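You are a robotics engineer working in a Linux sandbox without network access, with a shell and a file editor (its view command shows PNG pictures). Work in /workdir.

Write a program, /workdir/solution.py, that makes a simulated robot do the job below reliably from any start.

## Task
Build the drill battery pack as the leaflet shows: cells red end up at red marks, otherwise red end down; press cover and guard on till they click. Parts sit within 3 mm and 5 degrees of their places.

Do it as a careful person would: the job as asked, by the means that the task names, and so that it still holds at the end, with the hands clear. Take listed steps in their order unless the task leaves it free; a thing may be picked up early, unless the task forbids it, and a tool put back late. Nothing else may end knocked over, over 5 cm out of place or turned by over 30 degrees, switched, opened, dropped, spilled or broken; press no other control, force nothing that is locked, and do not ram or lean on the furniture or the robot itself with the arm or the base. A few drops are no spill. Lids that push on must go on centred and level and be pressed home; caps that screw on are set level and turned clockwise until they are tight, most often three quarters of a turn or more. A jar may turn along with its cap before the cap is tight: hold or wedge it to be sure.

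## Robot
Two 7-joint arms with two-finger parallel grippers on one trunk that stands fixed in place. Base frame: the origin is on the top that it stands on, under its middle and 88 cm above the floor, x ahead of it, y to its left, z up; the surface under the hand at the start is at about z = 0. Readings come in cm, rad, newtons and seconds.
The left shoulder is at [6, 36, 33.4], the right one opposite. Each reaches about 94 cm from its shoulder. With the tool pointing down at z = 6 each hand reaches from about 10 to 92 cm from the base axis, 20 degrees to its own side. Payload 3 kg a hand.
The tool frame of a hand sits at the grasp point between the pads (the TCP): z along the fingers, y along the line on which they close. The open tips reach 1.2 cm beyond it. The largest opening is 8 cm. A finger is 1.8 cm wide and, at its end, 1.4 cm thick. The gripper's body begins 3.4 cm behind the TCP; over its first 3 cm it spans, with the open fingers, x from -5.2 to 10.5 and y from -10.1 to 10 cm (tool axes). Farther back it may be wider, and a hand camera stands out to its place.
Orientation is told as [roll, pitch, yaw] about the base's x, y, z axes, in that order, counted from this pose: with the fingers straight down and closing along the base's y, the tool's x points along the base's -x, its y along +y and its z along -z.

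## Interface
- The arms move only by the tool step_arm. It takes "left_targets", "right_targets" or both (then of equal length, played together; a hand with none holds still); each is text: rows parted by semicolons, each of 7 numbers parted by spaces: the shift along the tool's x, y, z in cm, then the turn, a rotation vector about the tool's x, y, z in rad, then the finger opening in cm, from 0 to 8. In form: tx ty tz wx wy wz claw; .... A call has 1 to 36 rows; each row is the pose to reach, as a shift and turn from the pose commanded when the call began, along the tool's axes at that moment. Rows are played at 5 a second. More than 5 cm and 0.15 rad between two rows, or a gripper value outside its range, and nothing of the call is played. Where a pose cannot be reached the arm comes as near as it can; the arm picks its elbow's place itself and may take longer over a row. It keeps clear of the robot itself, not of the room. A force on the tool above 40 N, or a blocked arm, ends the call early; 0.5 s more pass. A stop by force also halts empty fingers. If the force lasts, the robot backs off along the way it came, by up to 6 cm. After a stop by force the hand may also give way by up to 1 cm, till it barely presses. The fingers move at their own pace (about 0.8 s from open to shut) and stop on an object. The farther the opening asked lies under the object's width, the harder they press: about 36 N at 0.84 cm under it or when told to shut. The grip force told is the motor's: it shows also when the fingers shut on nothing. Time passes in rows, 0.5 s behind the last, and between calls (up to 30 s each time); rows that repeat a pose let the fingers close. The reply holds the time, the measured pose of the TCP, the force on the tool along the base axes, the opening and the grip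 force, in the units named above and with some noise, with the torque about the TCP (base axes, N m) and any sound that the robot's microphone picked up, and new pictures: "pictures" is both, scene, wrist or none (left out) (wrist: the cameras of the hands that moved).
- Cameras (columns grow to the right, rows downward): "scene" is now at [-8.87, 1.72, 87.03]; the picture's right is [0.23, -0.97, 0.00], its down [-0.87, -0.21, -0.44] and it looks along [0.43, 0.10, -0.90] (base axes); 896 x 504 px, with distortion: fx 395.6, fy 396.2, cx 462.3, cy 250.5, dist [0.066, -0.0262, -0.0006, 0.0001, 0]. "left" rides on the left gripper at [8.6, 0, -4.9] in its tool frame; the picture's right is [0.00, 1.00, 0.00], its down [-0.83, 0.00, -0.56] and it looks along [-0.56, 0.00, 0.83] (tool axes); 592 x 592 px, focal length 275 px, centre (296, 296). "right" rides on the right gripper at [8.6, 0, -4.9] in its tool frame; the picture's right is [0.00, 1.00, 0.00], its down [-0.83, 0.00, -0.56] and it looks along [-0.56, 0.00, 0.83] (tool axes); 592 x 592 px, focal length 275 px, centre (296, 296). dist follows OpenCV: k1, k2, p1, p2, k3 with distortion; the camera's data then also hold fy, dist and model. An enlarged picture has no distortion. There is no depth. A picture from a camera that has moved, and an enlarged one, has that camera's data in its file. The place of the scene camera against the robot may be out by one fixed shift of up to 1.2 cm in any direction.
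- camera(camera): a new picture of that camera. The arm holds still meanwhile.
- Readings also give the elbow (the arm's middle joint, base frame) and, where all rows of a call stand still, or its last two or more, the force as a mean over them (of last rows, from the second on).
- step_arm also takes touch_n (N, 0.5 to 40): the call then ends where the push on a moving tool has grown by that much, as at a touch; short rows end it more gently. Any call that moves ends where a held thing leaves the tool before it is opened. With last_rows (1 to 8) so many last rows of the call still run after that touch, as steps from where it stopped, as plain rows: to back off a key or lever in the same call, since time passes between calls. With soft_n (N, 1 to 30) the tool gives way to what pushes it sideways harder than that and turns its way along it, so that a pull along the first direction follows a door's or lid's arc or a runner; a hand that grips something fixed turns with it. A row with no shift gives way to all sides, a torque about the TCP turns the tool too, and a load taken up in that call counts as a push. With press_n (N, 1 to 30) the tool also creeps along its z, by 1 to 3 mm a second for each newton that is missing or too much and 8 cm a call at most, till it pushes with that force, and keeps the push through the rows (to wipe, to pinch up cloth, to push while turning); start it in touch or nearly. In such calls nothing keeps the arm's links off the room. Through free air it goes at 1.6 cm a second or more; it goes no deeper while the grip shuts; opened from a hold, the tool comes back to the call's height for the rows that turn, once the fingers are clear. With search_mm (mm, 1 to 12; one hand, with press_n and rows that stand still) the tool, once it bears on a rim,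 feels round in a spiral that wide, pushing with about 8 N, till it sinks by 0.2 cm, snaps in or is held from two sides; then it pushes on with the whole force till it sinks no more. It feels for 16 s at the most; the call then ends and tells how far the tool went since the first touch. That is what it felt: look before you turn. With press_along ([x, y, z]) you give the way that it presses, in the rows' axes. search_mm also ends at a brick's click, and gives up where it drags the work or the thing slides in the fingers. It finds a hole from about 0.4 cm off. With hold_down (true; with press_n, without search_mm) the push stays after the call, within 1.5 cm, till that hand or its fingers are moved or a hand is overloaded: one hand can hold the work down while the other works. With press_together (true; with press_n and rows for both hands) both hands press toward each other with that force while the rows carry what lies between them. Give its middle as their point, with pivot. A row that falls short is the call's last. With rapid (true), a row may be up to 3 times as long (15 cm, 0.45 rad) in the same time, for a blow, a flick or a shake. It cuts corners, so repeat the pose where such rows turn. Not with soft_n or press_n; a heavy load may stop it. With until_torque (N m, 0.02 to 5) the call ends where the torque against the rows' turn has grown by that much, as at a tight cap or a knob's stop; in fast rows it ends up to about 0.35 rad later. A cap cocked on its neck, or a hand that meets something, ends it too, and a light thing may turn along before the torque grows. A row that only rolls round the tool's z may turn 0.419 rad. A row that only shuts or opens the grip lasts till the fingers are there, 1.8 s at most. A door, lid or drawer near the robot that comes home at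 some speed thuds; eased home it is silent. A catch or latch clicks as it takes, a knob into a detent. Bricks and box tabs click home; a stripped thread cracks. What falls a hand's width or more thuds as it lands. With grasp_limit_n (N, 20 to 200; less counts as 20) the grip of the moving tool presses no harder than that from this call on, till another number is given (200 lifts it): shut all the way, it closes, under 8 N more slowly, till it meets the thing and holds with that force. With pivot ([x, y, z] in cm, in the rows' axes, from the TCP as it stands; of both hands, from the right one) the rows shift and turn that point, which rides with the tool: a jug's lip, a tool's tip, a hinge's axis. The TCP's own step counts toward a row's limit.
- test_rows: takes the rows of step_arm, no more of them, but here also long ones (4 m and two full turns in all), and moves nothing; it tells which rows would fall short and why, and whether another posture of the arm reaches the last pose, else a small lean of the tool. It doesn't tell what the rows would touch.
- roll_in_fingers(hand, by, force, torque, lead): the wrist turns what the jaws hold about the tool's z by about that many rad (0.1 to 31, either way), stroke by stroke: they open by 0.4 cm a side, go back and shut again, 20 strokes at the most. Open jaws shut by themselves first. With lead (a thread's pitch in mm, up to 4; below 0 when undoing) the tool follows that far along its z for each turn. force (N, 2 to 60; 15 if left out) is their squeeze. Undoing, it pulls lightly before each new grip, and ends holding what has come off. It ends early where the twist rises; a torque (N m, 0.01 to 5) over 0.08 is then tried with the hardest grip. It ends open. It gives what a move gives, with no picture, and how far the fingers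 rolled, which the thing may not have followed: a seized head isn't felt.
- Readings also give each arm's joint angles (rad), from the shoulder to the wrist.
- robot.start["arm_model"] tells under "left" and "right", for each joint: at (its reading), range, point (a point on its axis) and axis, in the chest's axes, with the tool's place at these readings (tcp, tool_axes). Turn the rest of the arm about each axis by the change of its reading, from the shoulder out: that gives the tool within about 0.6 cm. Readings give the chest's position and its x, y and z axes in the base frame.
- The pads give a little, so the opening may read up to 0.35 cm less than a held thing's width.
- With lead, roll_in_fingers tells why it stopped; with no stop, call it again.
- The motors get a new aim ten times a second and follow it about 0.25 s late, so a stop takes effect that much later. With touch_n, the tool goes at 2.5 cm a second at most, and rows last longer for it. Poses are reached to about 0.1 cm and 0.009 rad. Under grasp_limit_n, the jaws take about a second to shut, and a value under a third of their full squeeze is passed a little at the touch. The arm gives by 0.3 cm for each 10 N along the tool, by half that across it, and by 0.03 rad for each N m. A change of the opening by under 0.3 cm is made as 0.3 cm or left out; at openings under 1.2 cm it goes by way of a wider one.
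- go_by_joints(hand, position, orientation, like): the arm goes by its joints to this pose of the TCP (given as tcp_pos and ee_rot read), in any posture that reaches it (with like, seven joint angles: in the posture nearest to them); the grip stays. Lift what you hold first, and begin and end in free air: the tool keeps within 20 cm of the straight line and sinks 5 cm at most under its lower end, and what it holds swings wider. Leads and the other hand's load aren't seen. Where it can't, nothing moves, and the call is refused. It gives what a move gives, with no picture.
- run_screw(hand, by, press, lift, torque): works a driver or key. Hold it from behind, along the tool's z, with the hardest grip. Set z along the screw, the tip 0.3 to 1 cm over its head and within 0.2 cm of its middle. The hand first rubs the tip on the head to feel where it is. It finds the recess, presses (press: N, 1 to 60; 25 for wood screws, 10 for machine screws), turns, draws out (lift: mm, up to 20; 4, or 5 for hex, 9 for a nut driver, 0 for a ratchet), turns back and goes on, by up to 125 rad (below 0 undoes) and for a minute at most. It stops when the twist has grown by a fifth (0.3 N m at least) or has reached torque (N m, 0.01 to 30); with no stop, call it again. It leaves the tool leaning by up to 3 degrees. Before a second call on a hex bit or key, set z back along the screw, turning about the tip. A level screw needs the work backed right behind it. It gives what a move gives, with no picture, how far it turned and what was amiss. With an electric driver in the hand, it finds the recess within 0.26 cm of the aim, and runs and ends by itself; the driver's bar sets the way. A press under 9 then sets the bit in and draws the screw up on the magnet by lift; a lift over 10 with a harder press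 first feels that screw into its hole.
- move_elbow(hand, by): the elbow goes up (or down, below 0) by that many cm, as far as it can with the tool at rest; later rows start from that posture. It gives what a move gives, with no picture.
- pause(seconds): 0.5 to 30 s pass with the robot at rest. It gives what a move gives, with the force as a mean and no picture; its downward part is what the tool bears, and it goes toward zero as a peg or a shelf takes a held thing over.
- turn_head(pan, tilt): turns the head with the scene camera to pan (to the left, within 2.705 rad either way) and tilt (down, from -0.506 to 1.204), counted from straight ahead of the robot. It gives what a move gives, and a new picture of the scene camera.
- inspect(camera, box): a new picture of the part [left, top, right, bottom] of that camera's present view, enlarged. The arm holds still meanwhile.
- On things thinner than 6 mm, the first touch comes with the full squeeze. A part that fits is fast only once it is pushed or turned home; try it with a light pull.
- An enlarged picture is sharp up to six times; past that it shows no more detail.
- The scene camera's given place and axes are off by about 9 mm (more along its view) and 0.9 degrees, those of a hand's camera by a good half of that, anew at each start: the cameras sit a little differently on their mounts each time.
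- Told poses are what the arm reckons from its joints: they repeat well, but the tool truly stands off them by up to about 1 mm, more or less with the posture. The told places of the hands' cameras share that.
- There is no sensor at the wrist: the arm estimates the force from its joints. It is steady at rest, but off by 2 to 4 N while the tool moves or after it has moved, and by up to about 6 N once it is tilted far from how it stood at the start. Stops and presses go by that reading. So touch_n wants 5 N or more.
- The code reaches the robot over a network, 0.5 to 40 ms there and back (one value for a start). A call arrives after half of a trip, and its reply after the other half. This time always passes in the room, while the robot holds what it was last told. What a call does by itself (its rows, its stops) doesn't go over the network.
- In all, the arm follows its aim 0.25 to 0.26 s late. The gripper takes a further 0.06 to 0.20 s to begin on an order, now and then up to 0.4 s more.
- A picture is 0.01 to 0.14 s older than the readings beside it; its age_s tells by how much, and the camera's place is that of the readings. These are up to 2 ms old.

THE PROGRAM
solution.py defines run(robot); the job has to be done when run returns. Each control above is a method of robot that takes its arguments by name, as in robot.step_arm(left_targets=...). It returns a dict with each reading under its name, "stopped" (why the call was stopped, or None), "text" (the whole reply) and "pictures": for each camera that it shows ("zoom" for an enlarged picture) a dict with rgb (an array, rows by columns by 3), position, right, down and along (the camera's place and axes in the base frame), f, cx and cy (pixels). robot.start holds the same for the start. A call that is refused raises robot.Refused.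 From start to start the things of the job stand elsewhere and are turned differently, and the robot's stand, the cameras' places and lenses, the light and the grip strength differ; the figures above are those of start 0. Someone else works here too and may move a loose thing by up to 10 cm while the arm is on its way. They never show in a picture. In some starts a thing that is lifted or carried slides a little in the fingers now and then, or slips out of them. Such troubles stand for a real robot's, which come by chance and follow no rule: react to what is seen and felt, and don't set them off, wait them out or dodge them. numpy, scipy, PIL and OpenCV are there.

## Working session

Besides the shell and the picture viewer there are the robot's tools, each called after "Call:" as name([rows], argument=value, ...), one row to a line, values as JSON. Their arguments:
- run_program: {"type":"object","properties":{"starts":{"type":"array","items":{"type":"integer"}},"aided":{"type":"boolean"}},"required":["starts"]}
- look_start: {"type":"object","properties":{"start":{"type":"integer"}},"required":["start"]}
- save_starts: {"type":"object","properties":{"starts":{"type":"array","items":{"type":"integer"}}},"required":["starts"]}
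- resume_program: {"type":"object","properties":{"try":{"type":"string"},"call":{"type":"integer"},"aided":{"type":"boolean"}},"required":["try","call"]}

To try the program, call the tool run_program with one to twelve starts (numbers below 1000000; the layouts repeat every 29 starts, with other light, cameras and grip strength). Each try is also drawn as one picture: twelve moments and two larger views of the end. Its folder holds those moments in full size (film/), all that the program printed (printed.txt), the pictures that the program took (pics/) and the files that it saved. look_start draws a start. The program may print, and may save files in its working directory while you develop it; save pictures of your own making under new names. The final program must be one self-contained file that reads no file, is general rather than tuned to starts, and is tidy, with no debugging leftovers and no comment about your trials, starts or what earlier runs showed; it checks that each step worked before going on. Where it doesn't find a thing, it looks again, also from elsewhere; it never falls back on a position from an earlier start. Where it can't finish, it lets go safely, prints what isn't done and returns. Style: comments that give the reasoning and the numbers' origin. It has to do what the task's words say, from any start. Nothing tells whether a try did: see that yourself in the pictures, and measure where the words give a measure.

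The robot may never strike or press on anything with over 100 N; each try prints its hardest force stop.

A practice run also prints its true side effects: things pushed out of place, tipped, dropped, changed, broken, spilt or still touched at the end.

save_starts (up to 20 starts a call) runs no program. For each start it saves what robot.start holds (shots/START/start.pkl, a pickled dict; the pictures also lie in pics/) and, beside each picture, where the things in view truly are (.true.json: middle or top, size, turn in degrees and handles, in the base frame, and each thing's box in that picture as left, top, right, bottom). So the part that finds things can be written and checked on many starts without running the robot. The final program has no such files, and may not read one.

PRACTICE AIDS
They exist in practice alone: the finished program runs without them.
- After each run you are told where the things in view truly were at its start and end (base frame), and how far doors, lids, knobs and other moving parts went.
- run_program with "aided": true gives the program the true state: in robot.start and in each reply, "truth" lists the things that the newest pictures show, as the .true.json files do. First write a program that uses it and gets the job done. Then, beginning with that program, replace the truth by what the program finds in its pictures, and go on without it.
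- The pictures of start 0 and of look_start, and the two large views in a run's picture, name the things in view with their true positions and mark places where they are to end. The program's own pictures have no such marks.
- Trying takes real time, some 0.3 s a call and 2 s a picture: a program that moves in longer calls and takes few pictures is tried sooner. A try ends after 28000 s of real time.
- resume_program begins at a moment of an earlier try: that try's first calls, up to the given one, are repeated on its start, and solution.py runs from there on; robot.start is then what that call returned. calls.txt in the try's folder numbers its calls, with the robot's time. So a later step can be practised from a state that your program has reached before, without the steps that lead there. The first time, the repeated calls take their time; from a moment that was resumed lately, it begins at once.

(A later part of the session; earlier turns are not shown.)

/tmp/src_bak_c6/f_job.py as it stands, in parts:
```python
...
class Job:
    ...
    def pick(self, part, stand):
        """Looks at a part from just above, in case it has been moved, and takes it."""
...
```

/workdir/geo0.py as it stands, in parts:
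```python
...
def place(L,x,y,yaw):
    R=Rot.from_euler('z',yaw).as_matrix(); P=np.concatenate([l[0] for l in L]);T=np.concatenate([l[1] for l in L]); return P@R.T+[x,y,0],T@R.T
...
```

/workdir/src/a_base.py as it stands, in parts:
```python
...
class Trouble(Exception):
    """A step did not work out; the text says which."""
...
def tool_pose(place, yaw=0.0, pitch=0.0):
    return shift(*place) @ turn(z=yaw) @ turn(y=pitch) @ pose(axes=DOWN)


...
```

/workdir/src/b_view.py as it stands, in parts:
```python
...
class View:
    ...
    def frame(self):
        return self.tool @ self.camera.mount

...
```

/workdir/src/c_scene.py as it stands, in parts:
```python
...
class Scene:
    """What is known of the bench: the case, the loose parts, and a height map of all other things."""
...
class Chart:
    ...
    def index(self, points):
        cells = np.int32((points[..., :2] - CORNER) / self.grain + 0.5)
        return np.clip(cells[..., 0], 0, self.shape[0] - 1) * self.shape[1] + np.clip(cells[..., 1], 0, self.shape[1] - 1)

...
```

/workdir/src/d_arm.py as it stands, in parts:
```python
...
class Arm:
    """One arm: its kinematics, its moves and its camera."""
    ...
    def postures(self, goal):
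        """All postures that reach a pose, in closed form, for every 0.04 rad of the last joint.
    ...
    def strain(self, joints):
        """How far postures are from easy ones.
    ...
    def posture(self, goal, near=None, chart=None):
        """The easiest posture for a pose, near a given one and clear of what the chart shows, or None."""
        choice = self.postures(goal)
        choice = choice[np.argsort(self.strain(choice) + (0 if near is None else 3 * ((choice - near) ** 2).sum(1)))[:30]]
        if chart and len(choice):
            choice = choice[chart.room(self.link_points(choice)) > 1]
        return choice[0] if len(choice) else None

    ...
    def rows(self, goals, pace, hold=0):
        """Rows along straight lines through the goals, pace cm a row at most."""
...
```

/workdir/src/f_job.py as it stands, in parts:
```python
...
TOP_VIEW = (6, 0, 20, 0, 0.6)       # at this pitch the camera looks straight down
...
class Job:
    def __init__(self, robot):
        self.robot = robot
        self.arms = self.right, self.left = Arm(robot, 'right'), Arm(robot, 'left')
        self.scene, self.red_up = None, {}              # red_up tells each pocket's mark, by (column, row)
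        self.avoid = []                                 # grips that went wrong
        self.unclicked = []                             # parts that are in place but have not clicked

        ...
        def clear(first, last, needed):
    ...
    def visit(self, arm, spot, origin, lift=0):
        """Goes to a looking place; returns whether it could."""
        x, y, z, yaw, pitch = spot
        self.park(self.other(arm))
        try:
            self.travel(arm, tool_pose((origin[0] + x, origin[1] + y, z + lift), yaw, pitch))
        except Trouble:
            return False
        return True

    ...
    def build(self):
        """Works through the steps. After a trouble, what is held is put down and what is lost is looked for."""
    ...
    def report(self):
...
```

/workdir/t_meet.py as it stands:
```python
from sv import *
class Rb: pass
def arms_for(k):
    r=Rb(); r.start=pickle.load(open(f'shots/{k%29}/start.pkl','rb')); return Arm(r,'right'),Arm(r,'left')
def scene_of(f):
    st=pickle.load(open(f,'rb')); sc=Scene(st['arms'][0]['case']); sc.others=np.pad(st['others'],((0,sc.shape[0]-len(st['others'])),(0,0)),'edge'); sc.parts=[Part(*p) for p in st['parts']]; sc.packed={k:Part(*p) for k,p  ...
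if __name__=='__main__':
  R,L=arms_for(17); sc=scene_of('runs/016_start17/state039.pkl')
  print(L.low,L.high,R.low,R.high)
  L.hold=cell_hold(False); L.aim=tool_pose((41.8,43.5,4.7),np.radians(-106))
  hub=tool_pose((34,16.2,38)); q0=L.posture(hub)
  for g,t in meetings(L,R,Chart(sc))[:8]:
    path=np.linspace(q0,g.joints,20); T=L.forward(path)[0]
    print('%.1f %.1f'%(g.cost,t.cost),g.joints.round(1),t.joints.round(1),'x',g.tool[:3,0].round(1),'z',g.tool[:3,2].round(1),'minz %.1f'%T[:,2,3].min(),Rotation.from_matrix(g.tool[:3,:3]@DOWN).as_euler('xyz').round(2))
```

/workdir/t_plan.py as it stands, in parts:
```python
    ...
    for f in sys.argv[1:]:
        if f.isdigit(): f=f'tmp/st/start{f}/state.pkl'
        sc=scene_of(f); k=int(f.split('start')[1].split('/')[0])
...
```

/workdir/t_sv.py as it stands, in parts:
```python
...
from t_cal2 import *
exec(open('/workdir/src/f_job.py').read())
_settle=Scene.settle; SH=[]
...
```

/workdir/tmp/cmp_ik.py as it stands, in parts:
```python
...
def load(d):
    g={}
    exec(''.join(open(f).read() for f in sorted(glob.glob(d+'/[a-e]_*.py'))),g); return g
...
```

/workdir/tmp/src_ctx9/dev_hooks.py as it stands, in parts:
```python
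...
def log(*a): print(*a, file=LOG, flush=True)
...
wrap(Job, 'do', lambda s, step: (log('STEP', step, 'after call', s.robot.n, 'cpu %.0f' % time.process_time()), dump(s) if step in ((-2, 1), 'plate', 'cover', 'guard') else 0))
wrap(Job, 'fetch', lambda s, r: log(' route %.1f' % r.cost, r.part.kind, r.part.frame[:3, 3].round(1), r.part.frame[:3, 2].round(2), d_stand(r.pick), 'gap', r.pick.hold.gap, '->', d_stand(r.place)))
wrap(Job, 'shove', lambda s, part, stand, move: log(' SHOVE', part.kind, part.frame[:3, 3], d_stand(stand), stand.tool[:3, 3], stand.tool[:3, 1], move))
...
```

```bash
cd /workdir && cat > t_dry.py <<'E'
# kinematic dry run of the whole job on a stored state: finds travel troubles. t_dry.py [-v] statepkl|K ...
from t_meet import *
exec(open('/workdir/src/f_job.py').read())
V='-v' in sys.argv
LOGS=[]
def say(*a):
    LOGS.append(' '.join(map(str,a)))
    if V: print(*a,flush=True)
class Refused(Exception): pass
def fglide(s,*goals,pace=3.0,hold=0,**o):
    for row in s.rows(goals,max(pace,3)):
        q=s.postures(row)
        if not len(q): say('   glide short',s.side,row[:3,3].round(1)); s.reply={'stopped':None,'text':''}; return False
        s.joints=q[np.argmin(((q-s.joints)**2).sum(1)+0.02*s.strain(q))]; s.tool=s.aim=row
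    s.opening=s.hold.width if s.load else s.grip
    s.reply={'stopped':None,'text':''}; return True
def fswing(s,goal,j):
    s.tool=s.aim=goal; s.joints=j; s.reply={'stopped':None,'text':''}; s.nsw=getattr(s,'nsw',0)+1
    if V: print('    swing',s.side[0],goal[:3,3].round(1),j.round(1))
    return True
Arm.glide,Arm.swing=fglide,fswing
Arm.can_glide=lambda s,*g: all(len(s.postures(x)) for x in g)
Arm.look=lambda s,*a: None
def fpush(s,*a,**k): s.clicks+=1
Arm.push=fpush
Scene.refit=lambda s,view,part:(part.frame,1.0)
Scene.carve=lambda s,v: None
Job.find_held=lambda s,a,b: True
Job.confirm=lambda s,a,p: None
Job.check_cells=lambda s: (s.visit(s.right,TOP_VIEW,s.right.case[:2,3]) or say('  no top view'),[])[1]
Job.look_again=lambda s,f: None
def fgrasp(s,arm,part,hold): arm.load,arm.hold,arm.first_hold=part,hold,hold; arm.opening=hold.width
Job.grasp=fgrasp
_ti=Trouble.__init__
def _t(s,*a): say('  TROUBLE',*a,CUR.get('goal','')); Exception.__init__(s,*a)
Trouble.__init__=_t
CUR={}
_tv=Job.travel
def tv(s,arm,goal,joints=None):
    CUR['goal']='from %s to %s z%s x%s %s'%(arm.aim[:3,3].round(1),goal[:3,3].round(1),goal[:3,2].round(2),goal[:3,0].round(2),None if joints is None else joints.round(1)); CUR['a']=(s,arm,goal,joints)
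    n=getattr(arm,'nsw',0); _tv(s,arm,goal,joints); CUR['hub']=CUR.get('hub',0)+(getattr(arm,'nsw',0)-n>1)
Job.travel=tv
_fe=Job.fetch
def fe(s,r):
    if V: print(' route %.1f'%r.cost,r.part.kind,r.part.frame[:3,3].round(1),r.pick.arm.side,r.place.arm.side)
    return _fe(s,r)
Job.fetch=fe
def job_of(f):
    sc=scene_of(f); k=int(f.split('start')[1].split('/')[0])
    r=Rb(); r.Refused=Refused; r.start=pickle.load(open(f'shots/{k%29}/start.pkl','rb')); job=Job(r); job.scene=sc
    job.red_up={(c,r):(c%2==0)==(r<0) for r in (1,-1) for c in range(-2,3)}
    for a in job.arms:
        a.case=sc.case; a.tool=a.aim=tool_pose((28,1.55*a.pivots[0,1],48)); a.joints=a.posture(a.tool); a.parked=True
    return job,k
if __name__=='__main__':
    import builtins
    for f in [a for a in sys.argv[1:] if a!='-v']:
        if f.isdigit(): f=f'tmp/st/start{f}/state.pkl'
        job,k=job_of(f); LOGS.clear(); CUR.clear(); t0=time.time()
        P=builtins.print; builtins.print=lambda *a,**kw: None if str(a[0]).startswith('Trouble:') else P(*a,**kw)
        job.build(); builtins.print=P
        print(f,k%29,job.report(),'%.0fs'%(time.time()-t0),'hubs',CUR.get('hub'),flush=True)
        if not V and LOGS: print('\n'.join(LOGS[:8]),flush=True)
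E
timeout 550 python t_dry.py runs/041_start257/state039.pkl runs/041_start258/state0*.pkl; ls runs/041_start258/*.pkl
```

```text
runs/041_start257/state039.pkl 25 Not done: the plate, the cover, the guard. 72s hubs 6
  TROUBLE the right hand has no clear way from [36.5  9.2  3.1] to [46.2 34.6  7.2] z[ 0.21  0.12 -0.97] x[0.84 0.49 0.25] [ 1.1  0.9  0.   1.1 -0.2  0.9 -2.5]
  TROUBLE the right hand has no clear way from [ 34.  -16.2  38. ] to [46.2 34.6  7.2] z[ 0.21  0.12 -0.97] x[0.84 0.49 0.25] [ 1.1  0.9  0.   1.1 -0.2  0.9 -2.5]
  TROUBLE the right hand has no clear way from [ 34.  -16.2  38. ] to [46.2 34.6  7.2] z[ 0.21  0.12 -0.97] x[0.84 0.49 0.25] [ 1.1  0.9  0.   1.1 -0.2  0.9 -2.5]
  TROUBLE the right hand has no clear way from [ 34.  -16.2  38. ] to [46.2 34.6  7.2] z[ 0.21  0.12 -0.97] x[0.84 0.49 0.25] [ 1.1  0.9  0.   1.1 -0.2  0.9 -2.5]
  TROUBLE the right hand has no clear way from [ 34.  -16.2  38. ] to [46.2 34.6  7.2] z[ 0.21  0.12 -0.97] x[0.84 0.49 0.25] [ 1.1  0.9  0.   1.1 -0.2  0.9 -2.5]
  TROUBLE the right hand has no clear way from [ 34.  -16.2  38. ] to [46.2 34.6  7.2] z[ 0.21  0.12 -0.97] x[0.84 0.49 0.25] [ 1.1  0.9  0.   1.1 -0.2  0.9 -2.5]
  TROUBLE the right hand has no clear way from [ 34.  -16.2  38. ] to [46.2 34.6  7.2] z[ 0.21  0.12 -0.97] x[0.84 0.49 0.25] [ 1.1  0.9  0.   1.1 -0.2  0.9 -2.5]
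  TROUBLE the right hand has no clear way from [ 34.  -16.2  38. ] to [46.2 34.6  7.2] z[ 0.21  0.12 -0.97] x[0.84 0.49 0.25] [ 1.1  0.9  0.   1.1 -0.2  0.9 -2.5]
runs/041_start258/state083.pkl 26 The pack is built. 81s hubs 6
  TROUBLE the right hand has no clear way from [ 28.  -55.8  48. ] to [44.4 35.6  9.8] z[ 0.13  0.21 -0.97] x[0.51 0.82 0.25] [ 1.1  0.9  0.   1.2 -0.1  0.8 -3. ]
  TROUBLE the right hand has no clear way from [46.9 35.   6.5] to [ 28.  -55.8  48. ] z[ 0.  0. -1.] x[-1.  0.  0.] None
runs/041_start258/held297.pkl
runs/041_start258/held312.pkl
runs/041_start258/held331.pkl
runs/041_start258/state083.pkl
runs/041_start258/state282.pkl
runs/041_start258/state286.pkl
runs/041_start258/state301.pkl
runs/041_start258/state318.pkl
runs/041_start258/views039.pkl
```

```bash
cd /workdir && for k in 235 245 234 260 240; do echo == $k; grep -n "TROUBLE.*slipped" -B4 runs/041_start$k/log.txt | cut -c1-200; grep "found" runs/041_start$k/log.txt | head -4 | cut -c1-400; done
```

```text
== 235
65-  refit 0.92 [-0.028  0.033  0.008] [-0.001  0.001 -0.01 ]
66-  #60 121.7 step r [32.28 23.98  4.44] o3.65 F [0.8, 2.3, 0.4] q [ 1.2  0.7 -0.   1.8  0.   0.6 -2.5] {'touch_n': 8} 
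67-  #61 123.0 step r [32.28 23.99  4.45] o2.15 F [0.5, 2.5, 0.6] q [ 1.2  0.7 -0.   1.8  0.   0.6 -2.5]  
68-  #63 124.6 step r [32.31 23.99 16.06] o0.00 F [0.0, 2.9, -1.4] q [ 1.2  0.5 -0.   1.8  0.   0.8 -2.5]  heard: thud | stopped in row 5 (right hand): the held thing left the tool; the commanded pose
69: TROUBLE the cell slipped out of the right hand
--
125-  refit 0.89 [0.041 0.007 0.009] [0.001 0.    0.001]
126-  #112 205.6 step r [38.5  34.49  4.66] o3.55 F [0.0, -0.2, 1.3] q [ 1.2  1.  -0.   1.3 -0.2  0.6 -2.6] {'touch_n': 8} 
127-  #113 206.9 step r [38.5  34.49  4.68] o2.15 F [0.1, 0.0, 1.7] q [ 1.2  1.  -0.   1.3 -0.2  0.6 -2.6]  
128-  #115 208.5 step r [38.5  34.44 16.03] o0.00 F [0.3, 0.2, -0.1] q [ 1.1  0.8  0.   1.4 -0.2  0.7 -2.6]  heard: thud | stopped in row 5 (right hand): the held thing left the tool; the commanded po
129: TROUBLE the cell slipped out of the right hand
--
315-  refit 0.95 [-0.129  0.084  0.002] [-0.    -0.     0.006]
316-  #276 523.2 step l [32.3  44.74  4.75] o3.62 F [-1.5, -0.3, 1.9] q [-0.4  0.2  0.2  2.7 -0.7  0.8 -0.1] {'touch_n': 8} 
317-  #277 524.5 step l [32.31 44.74  4.75] o2.12 F [-1.5, -0.2, 2.3] q [-0.4  0.2  0.2  2.7 -0.7  0.8 -0.1]  
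318-  #279 527.5 step l [32.24 44.69 16.03] o0.00 F [-1.1, -0.9, -0.2] q [-0.4 -0.2  0.3  2.8 -0.4  1.1 -0.4]  stopped in row 4 (left hand): the held thing left the tool; the commanded pose is now the
319: TROUBLE the cell slipped out of the left hand
 found True [('co', 37.9, -6.1, 1.0), ('pl', 22.8, -16.3, 1.0), ('gu', 44.3, 13.7, 0.96), ('ce', 36.4, 20.0, 1.0), ('ce', 32.3, 29.2, 1.0), ('ce', 38.5, 34.4, -1.0), ('ce', 32.3, 34.4, 1.0), ('ce', 32.4, 44.7, 1.0), ('ce', 38.6, 39.5, 1.0), ('ce', 38.5, 29.2, -1.0), ('ce', 32.3, 24.0, -1.0), ('ce', 38.6, 44.7, 1.0), ('ce', 32.4, 39.5, -1.0)]
 found True [('co', 37.9, -6.1, 1.0), ('pl', 22.8, -16.3, 1.0), ('gu', 24.3, -1.3, 1.0), ('ce', 32.6, 30.9, 0.04), ('ce', 32.2, 44.9, 1.0), ('ce', 38.4, 39.6, 1.0), ('ce', 30.0, 24.8, -0.21), ('ce', 36.4, 20.0, 1.0), ('ce', 38.4, 34.4, -1.0), ('ce', 38.4, 29.2, -1.0), ('ce', 32.3, 39.6, -1.0), ('ce', 38.4, 44.9, 1.0), ('ce', 32.3, 34.4, 1.0)]
 found False [('co', 37.9, -6.1, 1.0), ('pl', 22.8, -16.3, 1.0), ('gu', 24.3, -1.3, 1.0), ('ce', 37.3, 30.1, -0.0), ('ce', 32.2, 44.8, 1.0), ('ce', 38.5, 39.6, 1.0), ('ce', 32.3, 34.4, 1.0), ('ce', 32.3, 39.6, -1.0), ('ce', 38.4, 44.8, 1.0), ('ce', 30.0, 24.8, -0.21)]
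 found True [('co', 37.9, -6.1, 1.0), ('pl', 22.8, -16.3, 1.0), ('gu', 24.3, -1.4, 1.0), ('ce', 37.4, 30.1, -0.0), ('ce', 38.5, 39.5, 1.0), ('ce', 12.9, 29.7, 0.0), ('ce', 32.3, 34.4, 1.0), ('ce', 38.6, 44.7, 1.0), ('ce', 30.0, 24.7, -0.25), ('ce', 32.4, 44.7, 1.0), ('ce', 32.3, 39.6, -1.0)]
== 245
168-  go_by_joints REFUSED it found no way there; nothing moved right [25.7 15.7 16. ] [0.   0.25 1.57] [ 1.   0.4  0.2  2.  -0.2  1.  -0.2]
169-  #142 246.4 step r [32.29 39.56 21.96] o2.14 F [0.5, -1.9, -0.4] q [ 0.8  0.9  0.6  1.2 -0.6  0.9 -3. ]  
170-  go_by_joints REFUSED it found no way there; nothing moved right [25.7 15.7 22. ] [0.   0.25 1.57] [ 1.   0.3  0.2  2.  -0.2  1.1 -0.2]
171-  #144 247.9 step r [32.19 39.54 29.99] o0.00 F [-1.5, -1.6, -2.0] q [ 0.8  0.8  0.7  1.1 -0.5  1.1 -3. ]  heard: thud | stopped in row 4 (right hand): the held thing left the tool; the commanded 
172: TROUBLE the cell slipped out of the right hand
 found True [('co', 37.4, -9.2, 1.0), ('pl', 23.5, -11.9, 1.0), ('gu', 42.9, 17.2, 1.0), ('ce', 32.3, 34.4, 1.0), ('ce', 32.3, 29.2, 1.0), ('ce', 30.3, 51.2, 0.0), ('ce', 36.8, 51.5, 0.0), ('ce', 38.5, 29.2, -1.0), ('ce', 38.5, 34.5, -1.0), ('ce', 38.5, 24.0, 1.0), ('ce', 44.2, 40.6, 1.0), ('ce', 32.3, 24.0, -1.0), ('ce', 32.3, 39.7, -1.0)]
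  go_by_joints REFUSED it found no way there; nothing moved right [32.3 39.7 16. ] [-0.    0.25 -1.82] [ 1.1  0.9  0.2  1.2 -0.2  0.8 -3.1]
  go_by_joints REFUSED it found no way there; nothing moved right [32.3 39.7 22. ] [-0.    0.25 -1.82] [ 1.   0.8  0.3  1.2 -0.2  0.9 -3.1]
  go_by_joints REFUSED it found no way there; nothing moved right [25.7 15.7 16. ] [0.   0.25 1.57] [ 1.   0.4  0.2  2.  -0.2  1.  -0.2]
== 234
188-  refit 0.89 [-0.01  -0.014  0.002] [ 0.001  0.    -0.02 ]
189-  #165 276.9 step r [32.31 39.54  4.65] o3.58 F [-0.1, -0.3, 1.5] q [ 0.9  1.2  0.5  1.2 -0.6  0.7 -3. ] {'touch_n': 8} 
190-  #166 278.2 step r [32.31 39.54  4.66] o2.15 F [-0.2, 0.2, 2.2] q [ 0.9  1.2  0.5  1.2 -0.6  0.7 -3. ]  
191-  #168 279.6 step r [32.36 39.47 15.95] o0.00 F [-0.4, -1.0, -0.3] q [ 0.8  1.   0.6  1.2 -0.6  0.8 -3. ]  stopped in row 4 (right hand): the held thing left the tool; the commanded pose is now th
192: TROUBLE the cell slipped out of the right hand
 found True [('co', 37.4, -9.3, 1.0), ('pl', 22.2, -9.2, 1.0), ('gu', 23.9, 41.3, 1.0), ('ce', 47.0, 45.8, -0.0), ('ce', 32.3, 34.3, 1.0), ('ce', 32.3, 29.1, 1.0), ('ce', 32.3, 23.9, -1.0), ('ce', 38.5, 29.2, -1.0), ('ce', 42.6, 37.8, 1.0), ('ce', 29.0, 45.3, 1.0), ('ce', 38.5, 34.4, -1.0), ('ce', 46.0, 14.8, -0.0), ('ce', 32.3, 39.6, -1.0)]
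  go_by_joints REFUSED it found no way there; nothing moved right [34.  -1.9 32.3] [-0.   -0.94  1.57] [ 0.7 -0.5  0.   2.7  1.4  0.6 -1.9]
  go_by_joints REFUSED it found no way there; nothing moved right [34.  -1.9 32.3] [-0.   -0.94  1.57] [ 0.7 -0.5  0.   2.7  1.4  0.6 -1.9]
  go_by_joints REFUSED it found no way there; nothing moved right [32.3 39.6 16. ] [ 0.    0.25 -1.8 ] [ 1.   0.9  0.3  1.3 -0.3  0.8 -3.1]
== 260
167-  go_by_joints REFUSED it found no way there; nothing moved right [25.7 15.6 16. ] [0.   0.25 1.57] [ 1.   0.4  0.2  2.  -0.2  1.  -0.2]
168-  #146 251.2 step r [32.27 39.53 21.96] o2.14 F [-1.4, 0.6, -2.1] q [ 0.8  0.9  0.6  1.2 -0.6  0.9 -2.9]  
169-  go_by_joints REFUSED it found no way there; nothing moved right [25.7 15.6 22. ] [0.   0.25 1.57] [ 1.   0.3  0.2  2.  -0.2  1.1 -0.2]
170-  #148 252.7 step r [32.36 39.51 30.03] o0.00 F [-0.5, 0.3, 0.1] q [ 0.8  0.8  0.7  1.1 -0.5  1.1 -3. ]  heard: thud | stopped in row 4 (right hand): the held thing left the tool; the commanded po
171: TROUBLE the cell slipped out of the right hand
 found True [('co', 37.4, -9.3, 1.0), ('pl', 18.8, -10.7, 1.0), ('gu', 20.4, 31.1, 0.92), ('ce', 32.2, 44.7, 1.0), ('ce', 38.5, 44.8, 1.0), ('ce', 32.2, 29.1, 1.0), ('ce', 38.4, 39.5, 1.0), ('ce', 39.8, 20.8, 1.0), ('ce', 32.2, 34.3, 1.0), ('ce', 38.4, 29.1, -1.0), ('ce', 38.4, 34.3, -1.0), ('ce', 32.2, 23.9, -1.0), ('ce', 32.2, 39.5, -1.0)]
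  go_by_joints REFUSED it found no way there; nothing moved right [32.2 34.3 16. ] [0.   0.   1.91] [ 1.1  0.8  0.2  1.3 -0.2  1.1 -0.6]
  go_by_joints REFUSED it found no way there; nothing moved right [32.2 39.5 16. ] [ 0.    0.25 -1.87] [ 1.   0.9  0.3  1.3 -0.3  0.8 -3. ]
  go_by_joints REFUSED it found no way there; nothing moved right [32.2 39.5 22. ] [ 0.    0.25 -1.87] [ 1.1  0.8  0.2  1.2 -0.2  0.9 -3.1]
== 240
134-  #116 205.5 step r [32.27 24.14  4.48] o3.57 F [0.5, 1.0, 3.2] q [ 1.1  0.7  0.   1.8 -0.1  0.6 -0.9] {'touch_n': 8} 
135-  #117 206.8 step r [32.28 24.15  4.49] o2.16 F [0.8, 1.0, 3.3] q [ 1.1  0.7  0.   1.8 -0.1  0.6 -0.9]  
136-  #119 208.5 step r [32.29 24.18 15.99] o2.16 F [0.4, 0.5, -0.4] q [ 1.1  0.5  0.1  1.8 -0.   0.8 -0.9]  
137-  #120 210.0 go_b r [31.7  13.39 16.58] o0.00 F [-1.3, 1.3, 0.3] q [ 1.1  0.3  0.   2.2 -0.   0.7 -0.7]  heard: thud | stopped (right hand): the held thing left the tool; the commanded pose is now
138: TROUBLE the cell slipped out of the right hand
--
194-  refit 0.79 [-0.082 -0.03   0.006] [-0.     0.    -0.003]
195-  #169 288.9 step r [24.8  -8.98  4.67] o3.57 F [0.8, 0.6, 1.3] q [ 0.7  0.2  0.2  2.8 -0.1  0.5  0.1] {'touch_n': 8} 
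196-  #170 290.0 step r [24.8  -8.98  4.67] o2.16 F [1.3, 0.5, 1.3] q [ 0.7  0.2  0.2  2.8 -0.1  0.4  0.1]  
197-  #172 291.3 step r [24.8  -8.95 16.01] o0.00 F [0.8, -1.2, -1.9] q [ 0.7 -0.2  0.3  2.8  0.1  0.8 -0.1]  stopped in row 4 (right hand): the held thing left the tool; the commanded pose is now the
198: TROUBLE the cell slipped out of the right hand
 found True [('co', 37.5, -14.2, 1.0), ('pl', 22.2, -16.4, 1.0), ('gu', 27.7, -3.7, 1.0), ('ce', 38.5, 24.2, -1.0), ('ce', 32.3, 24.2, 1.0), ('ce', 28.5, 26.4, 1.0), ('ce', 32.3, 34.6, -1.0), ('ce', 28.9, 46.5, 0.0), ('ce', 37.4, 13.2, 1.0), ('ce', 46.6, 36.6, 0.0), ('ce', 38.5, 29.4, -1.0), ('ce', 32.3, 19.0, -1.0), ('ce', 38.9, 44.1, 1.0)]
  go_by_joints REFUSED it found no way there; nothing moved right [30.2 44.5 16. ] [ 0.09 -0.44  1.4 ] [ 1.1  1.   0.2  1.2 -0.   0.6 -0.2]
  go_by_joints REFUSED it found no way there; nothing moved right [30.2 44.5 22. ] [ 0.09 -0.44  1.4 ] [ 1.1  0.9  0.3  1.2 -0.1  0.7 -0.2]
 found True [('co', 37.4, -14.1, 1.0), ('pl', 22.2, -16.4, 1.0), ('gu', 27.8, -3.6, 1.0), ('ce', 38.5, 29.5, -1.0), ('ce', 24.9, -9.0, 1.0), ('ce', 32.3, 34.6, -1.0), ('ce', 46.6, 36.8, 0.0), ('ce', 34.5, 15.9, 0.0), ('ce', 28.5, 26.4, 1.0), ('ce', 38.8, 44.3, 1.0)]
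```

```bash
cd /workdir && cat > tmp/slips.py <<'E'
import glob,re
for f in sorted(glob.glob('runs/0[2-9]*/log.txt')):
    L=open(f).read().split('\n'); prev=None; pend=None
    for i,l in enumerate(L):
        if 'TROUBLE' in l and 'slipped' in l:
            m=re.search(r'\[([^\]]*)\]',L[i-1]); pend=(l.split()[2],m.group(1) if m else '',L[i-1].split()[2])
        if l.startswith(' found'):
            cur=eval(l[l.index('['):])
            if pend and (l.startswith(' found True') or not any(x.startswith(' found') for x in L[i+1:i+25])):
                new=[c for c in cur if not prev or not any(c[0]==p[0] and abs(c[1]-p[1])+abs(c[2]-p[2])<1 and abs(c[3]-p[3])<.3 for p in prev)]
                print(f[5:17],pend,l[7:11],new,'' if 'END' in L[-2] else 'cut'); pend=None
            if not pend: prev=cur
E
python tmp/slips.py | cut -c1-220
```

```text
026_start118 ('cell', '32.24 34.34 16.04', 'step') True [('ce', 30.7, 32.9, 0.01)] 
026_start119 ('guard', '44.89 14.87 13.28', 'step') True [('gu', 63.2, 19.0, 0.87)] 
029_start148 ('cell', '32.27 39.56 16.05', 'step') True [('ce', 25.7, 39.5, 1.0)] 
029_start165 ('cell', '38.41 29.23 16.08', 'step') True [('ce', 40.9, 28.9, 0.22)] 
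029_start165 ('plate', ' 23.97 -11.08  15.93', 'step') True [('pl', 23.1, -10.3, 1.0)] 
029_start171 ('cell', '32.32 39.56 15.84', 'step') True [('ce', 32.5, 37.0, -1.0)] 
033_start174 ('cell', '31.85 49.72 13.9 ', 'step') True [('ce', 30.9, 50.7, -1.0)] 
033_start182 ('cell', '34.51 12.25 15.66', 'go_b') True [('ce', 24.8, -9.2, 1.0), ('ce', 34.6, 12.4, 1.0)] 
033_start188 ('cell', '38.45 29.24 15.78', 'step') True [('ce', 36.0, 27.1, -1.0)] 
033_start200 ('guard', '28.15 22.64 16.12', 'go_b') True [('gu', 52.5, 56.6, 1.0)] 
034_start7/l ('cell', '32.29 24.32 13.27', 'step') True [('ce', 33.8, 35.6, -1.0), ('ce', 32.1, 23.8, -1.0)] cut
035_start0/l ('cell', '32.29 29.19 13.72', 'step') True [('ce', 32.9, 31.0, 0.0), ('ce', 31.8, 36.3, 0.0)] 
035_start0/l ('cell', '45.98 39.24 13.25', 'step') True [] 
035_start0/l ('guard', '41.17  5.12 12.91', 'step') True [] 
035_start11/ ('cell', '28.54 30.51 15.28', 'step') True [('ce', 34.5, 46.8, 0.0)] 
035_start11/ ('cell', '27.73  9.19 17.94', 'step') Fals [] 
035_start12/ ('cell', '38.56 29.2  16.61', 'step') True [] 
035_start12/ ('cell', '32.32 39.36 16.13', 'step') True [('ce', 32.3, 35.5, 0.0)] 
035_start12/ ('cell', '36.16  9.77 36.75', 'go_b') True [('ce', 40.9, 14.4, 0.0)] 
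035_start12/ ('guard', '36.22 18.79 14.29', 'step') True [] 
035_start12/ ('cover', ' 37.42 -11.84  14.58', 'step') True [('gu', 29.4, -16.1, 1.0)] 
035_start12/ ('guard', '30.12 -8.36 17.1 ', 'go_b') True [('gu', 29.8, -10.9, 1.0)] 
035_start4/l ('cell', '26.23  9.93 17.98', 'step') Fals [] 
035_start4/l ('cell', '28.75 34.55 14.81', 'step') Fals [('ce', 27.4, 31.1, 0.08)] 
035_start5/l ('cell', '32.2  24.01 16.14', 'step') True [('ce', 33.3, 24.1, -0.89)] 
035_start5/l ('cell', '28.18 44.14 15.66', 'step') True [('ce', 34.4, 24.1, 0.0)] 
035_start5/l ('guard', '45.   44.66 15.53', 'step') True [('gu', 49.1, 45.0, 1.0)] 
035_start6/l ('cell', '27.64 17.04 18.04', 'step') True [('ce', 6.8, 24.9, -0.0)] 
035_start6/l ('cell', '32.26 34.45 16.01', 'step') True [('ce', 13.0, 67.7, -0.0)] 
035_start6/l ('cell', '42.1  46.59 15.11', 'step') True [] 
038_start189 ('cell', '32.24 39.55 15.92', 'step') True [('ce', 36.6, 41.2, 0.0)] 
038_start190 ('cell', '38.52 34.37 15.92', 'step') True [('ce', 36.1, 35.7, 0.0)] 
038_start190 ('cover', ' 37.46 -11.89  15.97', 'step') True [('co', 37.3, -11.3, 1.0)] 
038_start191 ('cell', '29.92 33.85 15.99', 'step') True [] 
039_start197 ('cell', '38.57 29.17 15.97', 'step') True [('ce', 36.3, 32.0, 0.0)] 
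039_start197 ('cell', '32.35 39.48 16.04', 'step') True [] 
039_start198 ('cell', '44.3  28.73 16.03', 'step') True [('ce', 47.3, 26.0, 0.0)] 
039_start198 ('plate', ' 19.54 -16.    22.01', 'step') True [('pl', 17.7, -16.5, 1.0), ('gu', 26.2, 23.4, 1.0)] 
039_start199 ('cell', '46.72 35.01 25.34', 'step') True [('ce', 45.1, 17.7, 0.0)] 
039_start212 ('plate', '21.06 -8.02 31.9 ', 'go_b') True [('pl', 21.6, -6.9, 1.0)] 
039_start213 ('cell', '32.4  29.54 16.06', 'step') True [('co', 48.4, 25.0, 1.0), ('ce', 36.6, 25.4, -0.0)] 
041_start234 ('cell', '32.36 39.47 15.95', 'step') True [('ce', 32.3, 43.3, 0.0)] 
041_start235 ('cell', '32.31 23.99 16.06', 'step') True [('gu', 24.3, -1.3, 1.0), ('ce', 32.6, 30.9, 0.04), ('ce', 30.0, 24.8, -0.21)] 
041_start235 ('cell', '38.5  34.44 16.03', 'step') True [('ce', 37.4, 30.1, -0.0), ('ce', 12.9, 29.7, 0.0)] 
041_start235 ('cell', '32.24 44.69 16.03', 'step') True [('ce', 36.0, 45.3, 0.0)] 
041_start240 ('cell', '31.7  13.39 16.58', 'go_b') True [('ce', 24.9, -9.0, 1.0), ('ce', 34.5, 15.9, 0.0)] 
041_start240 ('cell', '24.8  -8.95 16.01', 'step') True [('ce', 26.5, -10.4, 0.0)] 
041_start245 ('cell', '32.19 39.54 29.99', 'step') True [('ce', 34.5, 21.6, 0.21)] 
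041_start260 ('cell', '32.36 39.51 30.03', 'step') True [('ce', 33.6, 24.9, -1.0)] 
```

```bash
cd /workdir && grep -v '^  #' runs/041_start259/log.txt | sed -n '/STEP plate/,$p' | cut -c1-260; echo; echo; grep -v '^  #' runs/041_start232/log.txt | sed -n '/STEP plate/,$p' | cut -c1-260;  grep -n "did not get clear" -B9 runs/041_start232/log.txt | cut -c1-260; grep -h " found" runs/041_start259/log.txt runs/041_start232/log.txt | cut -c1-120
```

```text
STEP plate after call 213 cpu 113
 route 2.3 plate [19.4 -7.8  0.8] [-0.09  0.    1.  ] l c1.8 tilt0.19 yaw-42 gap 1.4 -> l c0.3 tilt0.25 yaw-90
  refit 0.21 [-0.731 -0.23  -0.031] [ 0.019 -0.036  0.066]
 TROUBLE the plate is not where it was
  cells [0.0, 0.94, 0.89, 0.0, 0.95, 0.0, 0.89, 0.0, 0.95, 0.0, 0.89, 0.0, 0.0, 0.94, 0.89, 0.0, 0.0, 0.94, 0.89, 0.0, 0.95, 0.0, 0.89, 0.0, 0.95, 0.0, 0.89, 0.0, 0.0, 0.94, 0.89, 0.0, 0.0, 0.94, 0.89, 0.0, 0.95, 0.0, 0.89, 0.0] 0
 found True [('co', 37.4, -9.2, 1.0), ('pl', 12.5, -12.7, 0.98), ('gu', 19.5, 28.2, 0.93)]
  cells [0.0, 0.94, 0.89, 0.0, 0.95, 0.0, 0.89, 0.0, 0.95, 0.0, 0.89, 0.0, 0.0, 0.94, 0.89, 0.0, 0.0, 0.94, 0.89, 0.0, 0.95, 0.0, 0.89, 0.0, 0.95, 0.0, 0.89, 0.0, 0.0, 0.94, 0.89, 0.0, 0.0, 0.94, 0.89, 0.0, 0.93, 0.0, 0.89, 0.0] 0
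STEP plate after call 239 cpu 181
 TROUBLE no hand can take the plate
  cells [0.0, 0.94, 0.89, 0.0, 0.95, 0.0, 0.89, 0.0, 0.95, 0.0, 0.89, 0.0, 0.0, 0.94, 0.89, 0.0, 0.0, 0.94, 0.89, 0.0, 0.95, 0.0, 0.89, 0.0, 0.95, 0.0, 0.89, 0.0, 0.0, 0.94, 0.89, 0.0, 0.0, 0.94, 0.89, 0.0, 0.95, 0.0, 0.89, 0.0] 0
 found True [('co', 37.4, -9.2, 1.0), ('pl', 12.5, -12.7, 0.98), ('gu', 19.5, 28.2, 0.93)]
 found True [('co', 37.4, -9.2, 1.0), ('pl', 12.5, -12.7, 0.98), ('gu', 19.5, 28.2, 0.93)]
  cells [0.0, 0.94, 0.89, 0.0, 0.95, 0.0, 0.89, 0.0, 0.95, 0.0, 0.89, 0.0, 0.0, 0.94, 0.89, 0.0, 0.0, 0.94, 0.89, 0.0, 0.95, 0.0, 0.89, 0.0, 0.95, 0.0, 0.89, 0.0, 0.0, 0.94, 0.89, 0.0, 0.0, 0.94, 0.89, 0.0, 0.95, 0.0, 0.89, 0.0] 0
STEP plate after call 267 cpu 255
 TROUBLE no hand can take the plate
  cells [0.0, 0.94, 0.89, 0.0, 0.95, 0.0, 0.89, 0.0, 0.95, 0.0, 0.89, 0.0, 0.0, 0.94, 0.89, 0.0, 0.0, 0.94, 0.89, 0.0, 0.95, 0.0, 0.89, 0.0, 0.95, 0.0, 0.89, 0.0, 0.0, 0.94, 0.89, 0.0, 0.0, 0.94, 0.89, 0.0, 0.95, 0.0, 0.89, 0.0] 0
 found True [('co', 37.4, -9.2, 1.0), ('pl', 12.5, -12.7, 0.98), ('gu', 19.5, 28.2, 0.93)]
 found True [('co', 37.4, -9.2, 1.0), ('pl', 12.5, -12.7, 0.98), ('gu', 19.5, 28.2, 0.93)]
  cells [0.0, 0.94, 0.89, 0.0, 0.95, 0.0, 0.89, 0.0, 0.95, 0.0, 0.89, 0.0, 0.0, 0.94, 0.89, 0.0, 0.0, 0.94, 0.89, 0.0, 0.95, 0.0, 0.89, 0.0, 0.95, 0.0, 0.89, 0.0, 0.0, 0.94, 0.89, 0.0, 0.0, 0.94, 0.89, 0.0, 0.95, 0.0, 0.89, 0.0] 0
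STEP plate after call 295 cpu 327
 route 12.6 plate [ 12.5 -12.7   0.6] [-0.06 -0.17  0.98] r c10.9 tilt0.47 yaw72 gap 1.4 -> r c0.1 tilt0.65 yaw-0
  refit 0.97 [ 0.015 -0.024 -0.084] [-0.032  0.004 -0.006]
  held 0.90 (2) [-0.038 -0.015  0.017] [-0.003 -0.009 -0.001]
  lowered 0.00 [-0.018 -0.003 -0.016 -0.003 -0.005 -0.001]
  confirm 0.91 (1) [-0.009  0.017 -0.027]
STEP cover after call 313 cpu 328
 route 0.9 cover [37.4 -9.2  0.9] [ 0. -0.  1.] r c0.2 tilt0.00 yaw-0 gap 1.4 -> r c0.8 tilt0.00 yaw-0
  refit 0.83 [ 0.044 -0.031 -0.013] [-0.    -0.001  0.   ]
  held 0.93 (2) [-0.032 -0.033 -0.011] [ 0.004 -0.001  0.001]
  lowered 0.02 [-0.034  0.02  -0.016 -0.001  0.002  0.002]
  pushed None part z -1.10 [-0.23, 0.11, 0.22]
  pushed None part z -1.22 [-0.4, 0.22, 0.11]
  pushed None part z -1.21 [-0.24, 0.04, 0.13]
  press_home True
STEP guard after call 330 cpu 330
 route 12.8 guard [19.5 28.2  0.6] [-0.36  0.02  0.93] r c5.6 tilt0.45 yaw171 gap 2.6 -> r c0.4 tilt0.45 yaw120
  refit 1.00 [ 0.053 -0.038 -0.03 ] [ 0.006  0.005 -0.001]
 ASIDE
  lowered 0.55 [-0.155 -0.063 -0.534 -0.    -0.    -0.   ]
 route 0.9 guard [33.6 -8.5  0.9] [0. 0. 1.] r c0.1 tilt0.00 yaw180 gap 1.4 -> r c0.8 tilt0.00 yaw180
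  refit 0.98 [0.246 0.039 0.017] [ 0.     0.    -0.006]
  held 1.00 (2) [-0.03   0.001 -0.027] [-0.001 -0.01  -0.   ]
  lowered 0.02 [ 0.064 -0.04  -0.023  0.002 -0.005 -0.002]
  pushed None part z 5.99 [-0.17, 0.08, 0.15]
  pushed None part z 6.00 [-0.02, 0.02, 0.13]
  press_home True
END cpu 363


STEP plate after call 261 cpu 133
 route 2.2 plate [18.2 -5.4  0.7] [-0.08  0.    1.  ] l c1.7 tilt0.18 yaw-18 gap 1.4 -> l c0.3 tilt0.25 yaw-90
  refit 0.21 [0.512 0.125 0.067] [ 0.004 -0.012 -0.006]
 TROUBLE the plate is not where it was
  cells [0.0, 0.94, 0.89, 0.0, 0.95, 0.0, 0.89, 0.0, 0.95, 0.0, 0.89, 0.0, 0.0, 0.94, 0.89, 0.0, 0.0, 0.94, 0.89, 0.0, 0.95, 0.0, 0.89, 0.0, 0.92, 0.0, 0.89, 0.0, 0.0, 0.94, 0.89, 0.0, 0.0, 0.94, 0.89, 0.0, 0.95, 0.0, 0.89, 0.0] 0
 found True [('co', 39.7, -9.2, 1.0), ('pl', 11.1, -10.1, 1.0), ('gu', 41.6, 4.6, 1.0)]
  cells [0.0, 0.94, 0.89, 0.0, 0.88, 0.0, 0.89, 0.0, 0.95, 0.0, 0.89, 0.0, 0.0, 0.94, 0.89, 0.0, 0.0, 0.94, 0.89, 0.0, 0.95, 0.0, 0.89, 0.0, 0.95, 0.0, 0.89, 0.0, 0.0, 0.94, 0.89, 0.0, 0.0, 0.94, 0.89, 0.0, 0.95, 0.0, 0.89, 0.0] 0
STEP plate after call 287 cpu 193
 TROUBLE no hand can take the plate
  cells [0.0, 0.94, 0.89, 0.0, 0.85, 0.0, 0.89, 0.0, 0.94, 0.0, 0.89, 0.0, 0.0, 0.94, 0.89, 0.0, 0.0, 0.94, 0.89, 0.0, 0.95, 0.0, 0.89, 0.0, 0.95, 0.0, 0.89, 0.0, 0.0, 0.94, 0.89, 0.0, 0.0, 0.94, 0.89, 0.0, 0.95, 0.0, 0.89, 0.0] 0
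 found True [('co', 39.7, -9.1, 1.0), ('pl', 11.1, -10.1, 1.0), ('gu', 41.6, 4.6, 1.0)]
 found True [('co', 39.7, -9.1, 1.0), ('pl', 11.1, -10.1, 1.0), ('gu', 41.6, 4.6, 1.0)]
  cells [0.0, 0.94, 0.89, 0.0, 0.89, 0.0, 0.89, 0.0, 0.95, 0.0, 0.89, 0.0, 0.0, 0.94, 0.89, 0.0, 0.0, 0.94, 0.89, 0.0, 0.95, 0.0, 0.89, 0.0, 0.95, 0.0, 0.89, 0.0, 0.0, 0.94, 0.89, 0.0, 0.0, 0.94, 0.89, 0.0, 0.95, 0.0, 0.89, 0.0] 0
STEP plate after call 315 cpu 262
 route 4.7 plate [ 11.1 -10.1   0. ] [0. 0. 1.] l c2.0 tilt0.75 yaw-12 gap 1.4 -> l c0.5 tilt0.75 yaw-90
  refit 0.90 [ 0.028 -0.016 -0.013] [ 0.001  0.003 -0.001]
  held 0.97 (2) [-0.013 -0.024 -0.008] [ 0.007 -0.012  0.004]
  lowered 0.06 [ 0.062  0.033 -0.017  0.003 -0.003  0.001]
  confirm 0.93 (1) [ 0.011 -0.078 -0.031]
STEP cover after call 337 cpu 265
 route 1.5 cover [39.7 -9.1  0.9] [ 0. -0.  1.] r c0.6 tilt0.00 yaw-4 gap 1.4 -> r c0.8 tilt0.00 yaw0
  refit 0.93 [ 0.062 -0.013 -0.024] [ 0.002 -0.003  0.   ]
  held 0.96 (2) [ 0.062 -0.016 -0.018] [ 0.     0.004 -0.001]
  lowered 0.01 [-0.026  0.024 -0.008 -0.001  0.001  0.003]
  pushed None part z -1.12 [0.04, 0.3, 0.17]
  pushed None part z -1.24 [-0.23, 0.24, 0.19]
  pushed None part z -1.23 [-0.03, 0.07, 0.14]
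  press_home True
STEP guard after call 358 cpu 267
 route 9.8 guard [41.6  4.6  1. ] [-0.  0.  1.] r c3.9 tilt0.45 yaw141 gap 1.4 -> r c0.1 tilt0.45 yaw-30
  refit 0.95 [ 0.075 -0.009 -0.002] [0.    0.    0.002]
 ASIDE
  lowered 0.04 [ 0.042 -0.029 -0.022  0.003 -0.    -0.001]
 route 1.0 guard [ 39.4 -10.    0.9] [0. 0. 1.] r c0.2 tilt0.00 yaw60 gap 1.4 -> r c0.8 tilt0.00 yaw-180
  refit 1.00 [ 0.018  0.02  -0.011] [ 0.    -0.     0.002]
  held 0.76 (2) [0. 0. 0.] [0. 0. 0.]
 TROUBLE the guard cannot be made out in the right hand
 ASIDE
  lowered -0.03 [ 0.016 -0.032  0.03  -0.002  0.    -0.003]
STEP guard after call 393 cpu 301
 route 1.6 guard [36.5 -5.5  0.9] [0. 0. 1.] r c0.8 tilt0.00 yaw0 gap 1.4 -> r c0.8 tilt0.00 yaw-180
  refit 0.98 [-0.03   0.043 -0.009] [-0.    -0.     0.008]
  held 1.00 (2) [-0.012  0.011 -0.024] [-0.001 -0.007  0.001]
  lowered 0.01 [ 0.01  -0.048 -0.012 -0.001  0.003  0.005]
  pushed None part z 5.97 [0.1, 0.41, 0.18]
  pushed None part z 5.98 [0.23, 0.35, 0.16]
  press_home True
END cpu 303
231-  go_by_joints REFUSED it found no way there; nothing moved left [25.7 10.4 22. ] [-0.    0.   -1.57] [ 1.8 -0.9 -1.   2.9 -0.8  1.  -0. ]
232-  #203 347.0 go_b l [25.68 10.41 29.97] o2.15 F [-0.8, -1.3, -2.8] q [ 1.7 -0.9 -0.8  2.8 -0.6  1.2 -0.1]  
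233-  #204 349.1 step l [25.62 10.36 10.79] o2.15 F [2.1, -1.8, -3.6] q [ 2.  -0.3 -1.3  2.9 -0.8  0.4 -0.1]  
234-  #205 inspect
235-  held 0.92 (2) [0.026 0.001 0.033] [-0.004  0.002 -0.   ]
236-  #206 353.1 step l [25.66 10.37  4.95] o2.15 F [1.1, 0.3, 1.3] q [ 2.9 -0.3 -2.2  2.8 -1.2  0.3  0.2] {'touch_n': 8} stopped in row 15 (left hand): the force on the tool changed by as much as was asked; the commanded pose now lies on the row's line, as fa
237-  lowered 0.09 [ 0.032 -0.012 -0.095  0.003 -0.001  0.   ]
238-  #207 354.2 step l [25.66 10.36  4.95] o2.77 F [1.7, -0.1, -1.2] q [ 2.9 -0.3 -2.2  2.8 -1.2  0.3  0.2]  
239-  #208 355.1 step l [25.72 10.32  6.73] o2.77 F [2.0, 0.0, -1.7] q [ 2.6 -0.3 -2.   2.9 -1.   0.3  0. ]  left hand out of reach, approached as far as the arm can: row 2 (row 2: the arm would meet the robot's body; short by 1.8 cm and 0.0 rad)
240: TROUBLE the left hand did not get clear of the cell
 found True [('co', 37.4, -9.2, 1.0), ('pl', 19.4, -7.8, 1.0), ('gu', 19.6, 28.2, 0.93), ('ce', 32.3, 44.8, 1.0), ('ce',
  go_by_joints REFUSED it found no way there; nothing moved right [32.3 39.6 16. ] [-0.    0.25 -1.79] [ 1.   0.9  0.3  
  go_by_joints REFUSED it found no way there; nothing moved right [25.7 15.6 16. ] [0.   0.25 1.57] [ 1.   0.4  0.2  2. 
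  go_by_joints REFUSED it found no way there; nothing moved right [25.7 15.6 22. ] [0.   0.25 1.57] [ 1.   0.3  0.2  2. 
 found True [('co', 37.4, -9.2, 1.0), ('pl', 12.5, -12.7, 0.98), ('gu', 19.5, 28.2, 0.93)]
 found True [('co', 37.4, -9.2, 1.0), ('pl', 12.5, -12.7, 0.98), ('gu', 19.5, 28.2, 0.93)]
 found True [('co', 37.4, -9.2, 1.0), ('pl', 12.5, -12.7, 0.98), ('gu', 19.5, 28.2, 0.93)]
 found True [('co', 37.4, -9.2, 1.0), ('pl', 12.5, -12.7, 0.98), ('gu', 19.5, 28.2, 0.93)]
 found True [('co', 37.4, -9.2, 1.0), ('pl', 12.5, -12.7, 0.98), ('gu', 19.5, 28.2, 0.93)]
 found True [('co', 39.7, -9.2, 1.0), ('pl', 18.2, -5.4, 1.0), ('gu', 41.6, 4.6, 1.0), ('ce', 46.9, 39.3, -0.0), ('ce', 
  go_by_joints REFUSED it found no way there; nothing moved right [32.2 34.4 16. ] [0.  0.  1.6] [ 1.1  0.8  0.2  1.3 -0
  go_by_joints REFUSED it found no way there; nothing moved right [32.2 39.6 16. ] [-0.    0.25 -1.73] [ 0.9  0.9  0.5  
  go_by_joints REFUSED it found no way there; nothing moved right [25.7 15.7 16. ] [0.   0.25 1.57] [ 1.   0.4  0.2  2. 
  go_by_joints REFUSED it found no way there; nothing moved right [25.7 15.7 22. ] [0.   0.25 1.57] [ 1.   0.3  0.2  2. 
  go_by_joints REFUSED it found no way there; nothing moved left [25.7 10.4 16. ] [-0.    0.   -1.57] [ 1.9 -0.7 -1.2  2
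  go_by_joints REFUSED it found no way there; nothing moved left [25.7 10.4 22. ] [-0.    0.   -1.57] [ 1.8 -0.9 -1.   2
 found True [('co', 39.7, -9.2, 1.0), ('pl', 18.2, -5.4, 1.0), ('gu', 41.6, 4.6, 1.0), ('ce', 31.4, 50.7, 0.0)]
 found True [('co', 39.7, -9.2, 1.0), ('pl', 11.1, -10.1, 1.0), ('gu', 41.6, 4.6, 1.0)]
 found True [('co', 39.7, -9.1, 1.0), ('pl', 11.1, -10.1, 1.0), ('gu', 41.6, 4.6, 1.0)]
 found True [('co', 39.7, -9.1, 1.0), ('pl', 11.1, -10.1, 1.0), ('gu', 41.6, 4.6, 1.0)]
```

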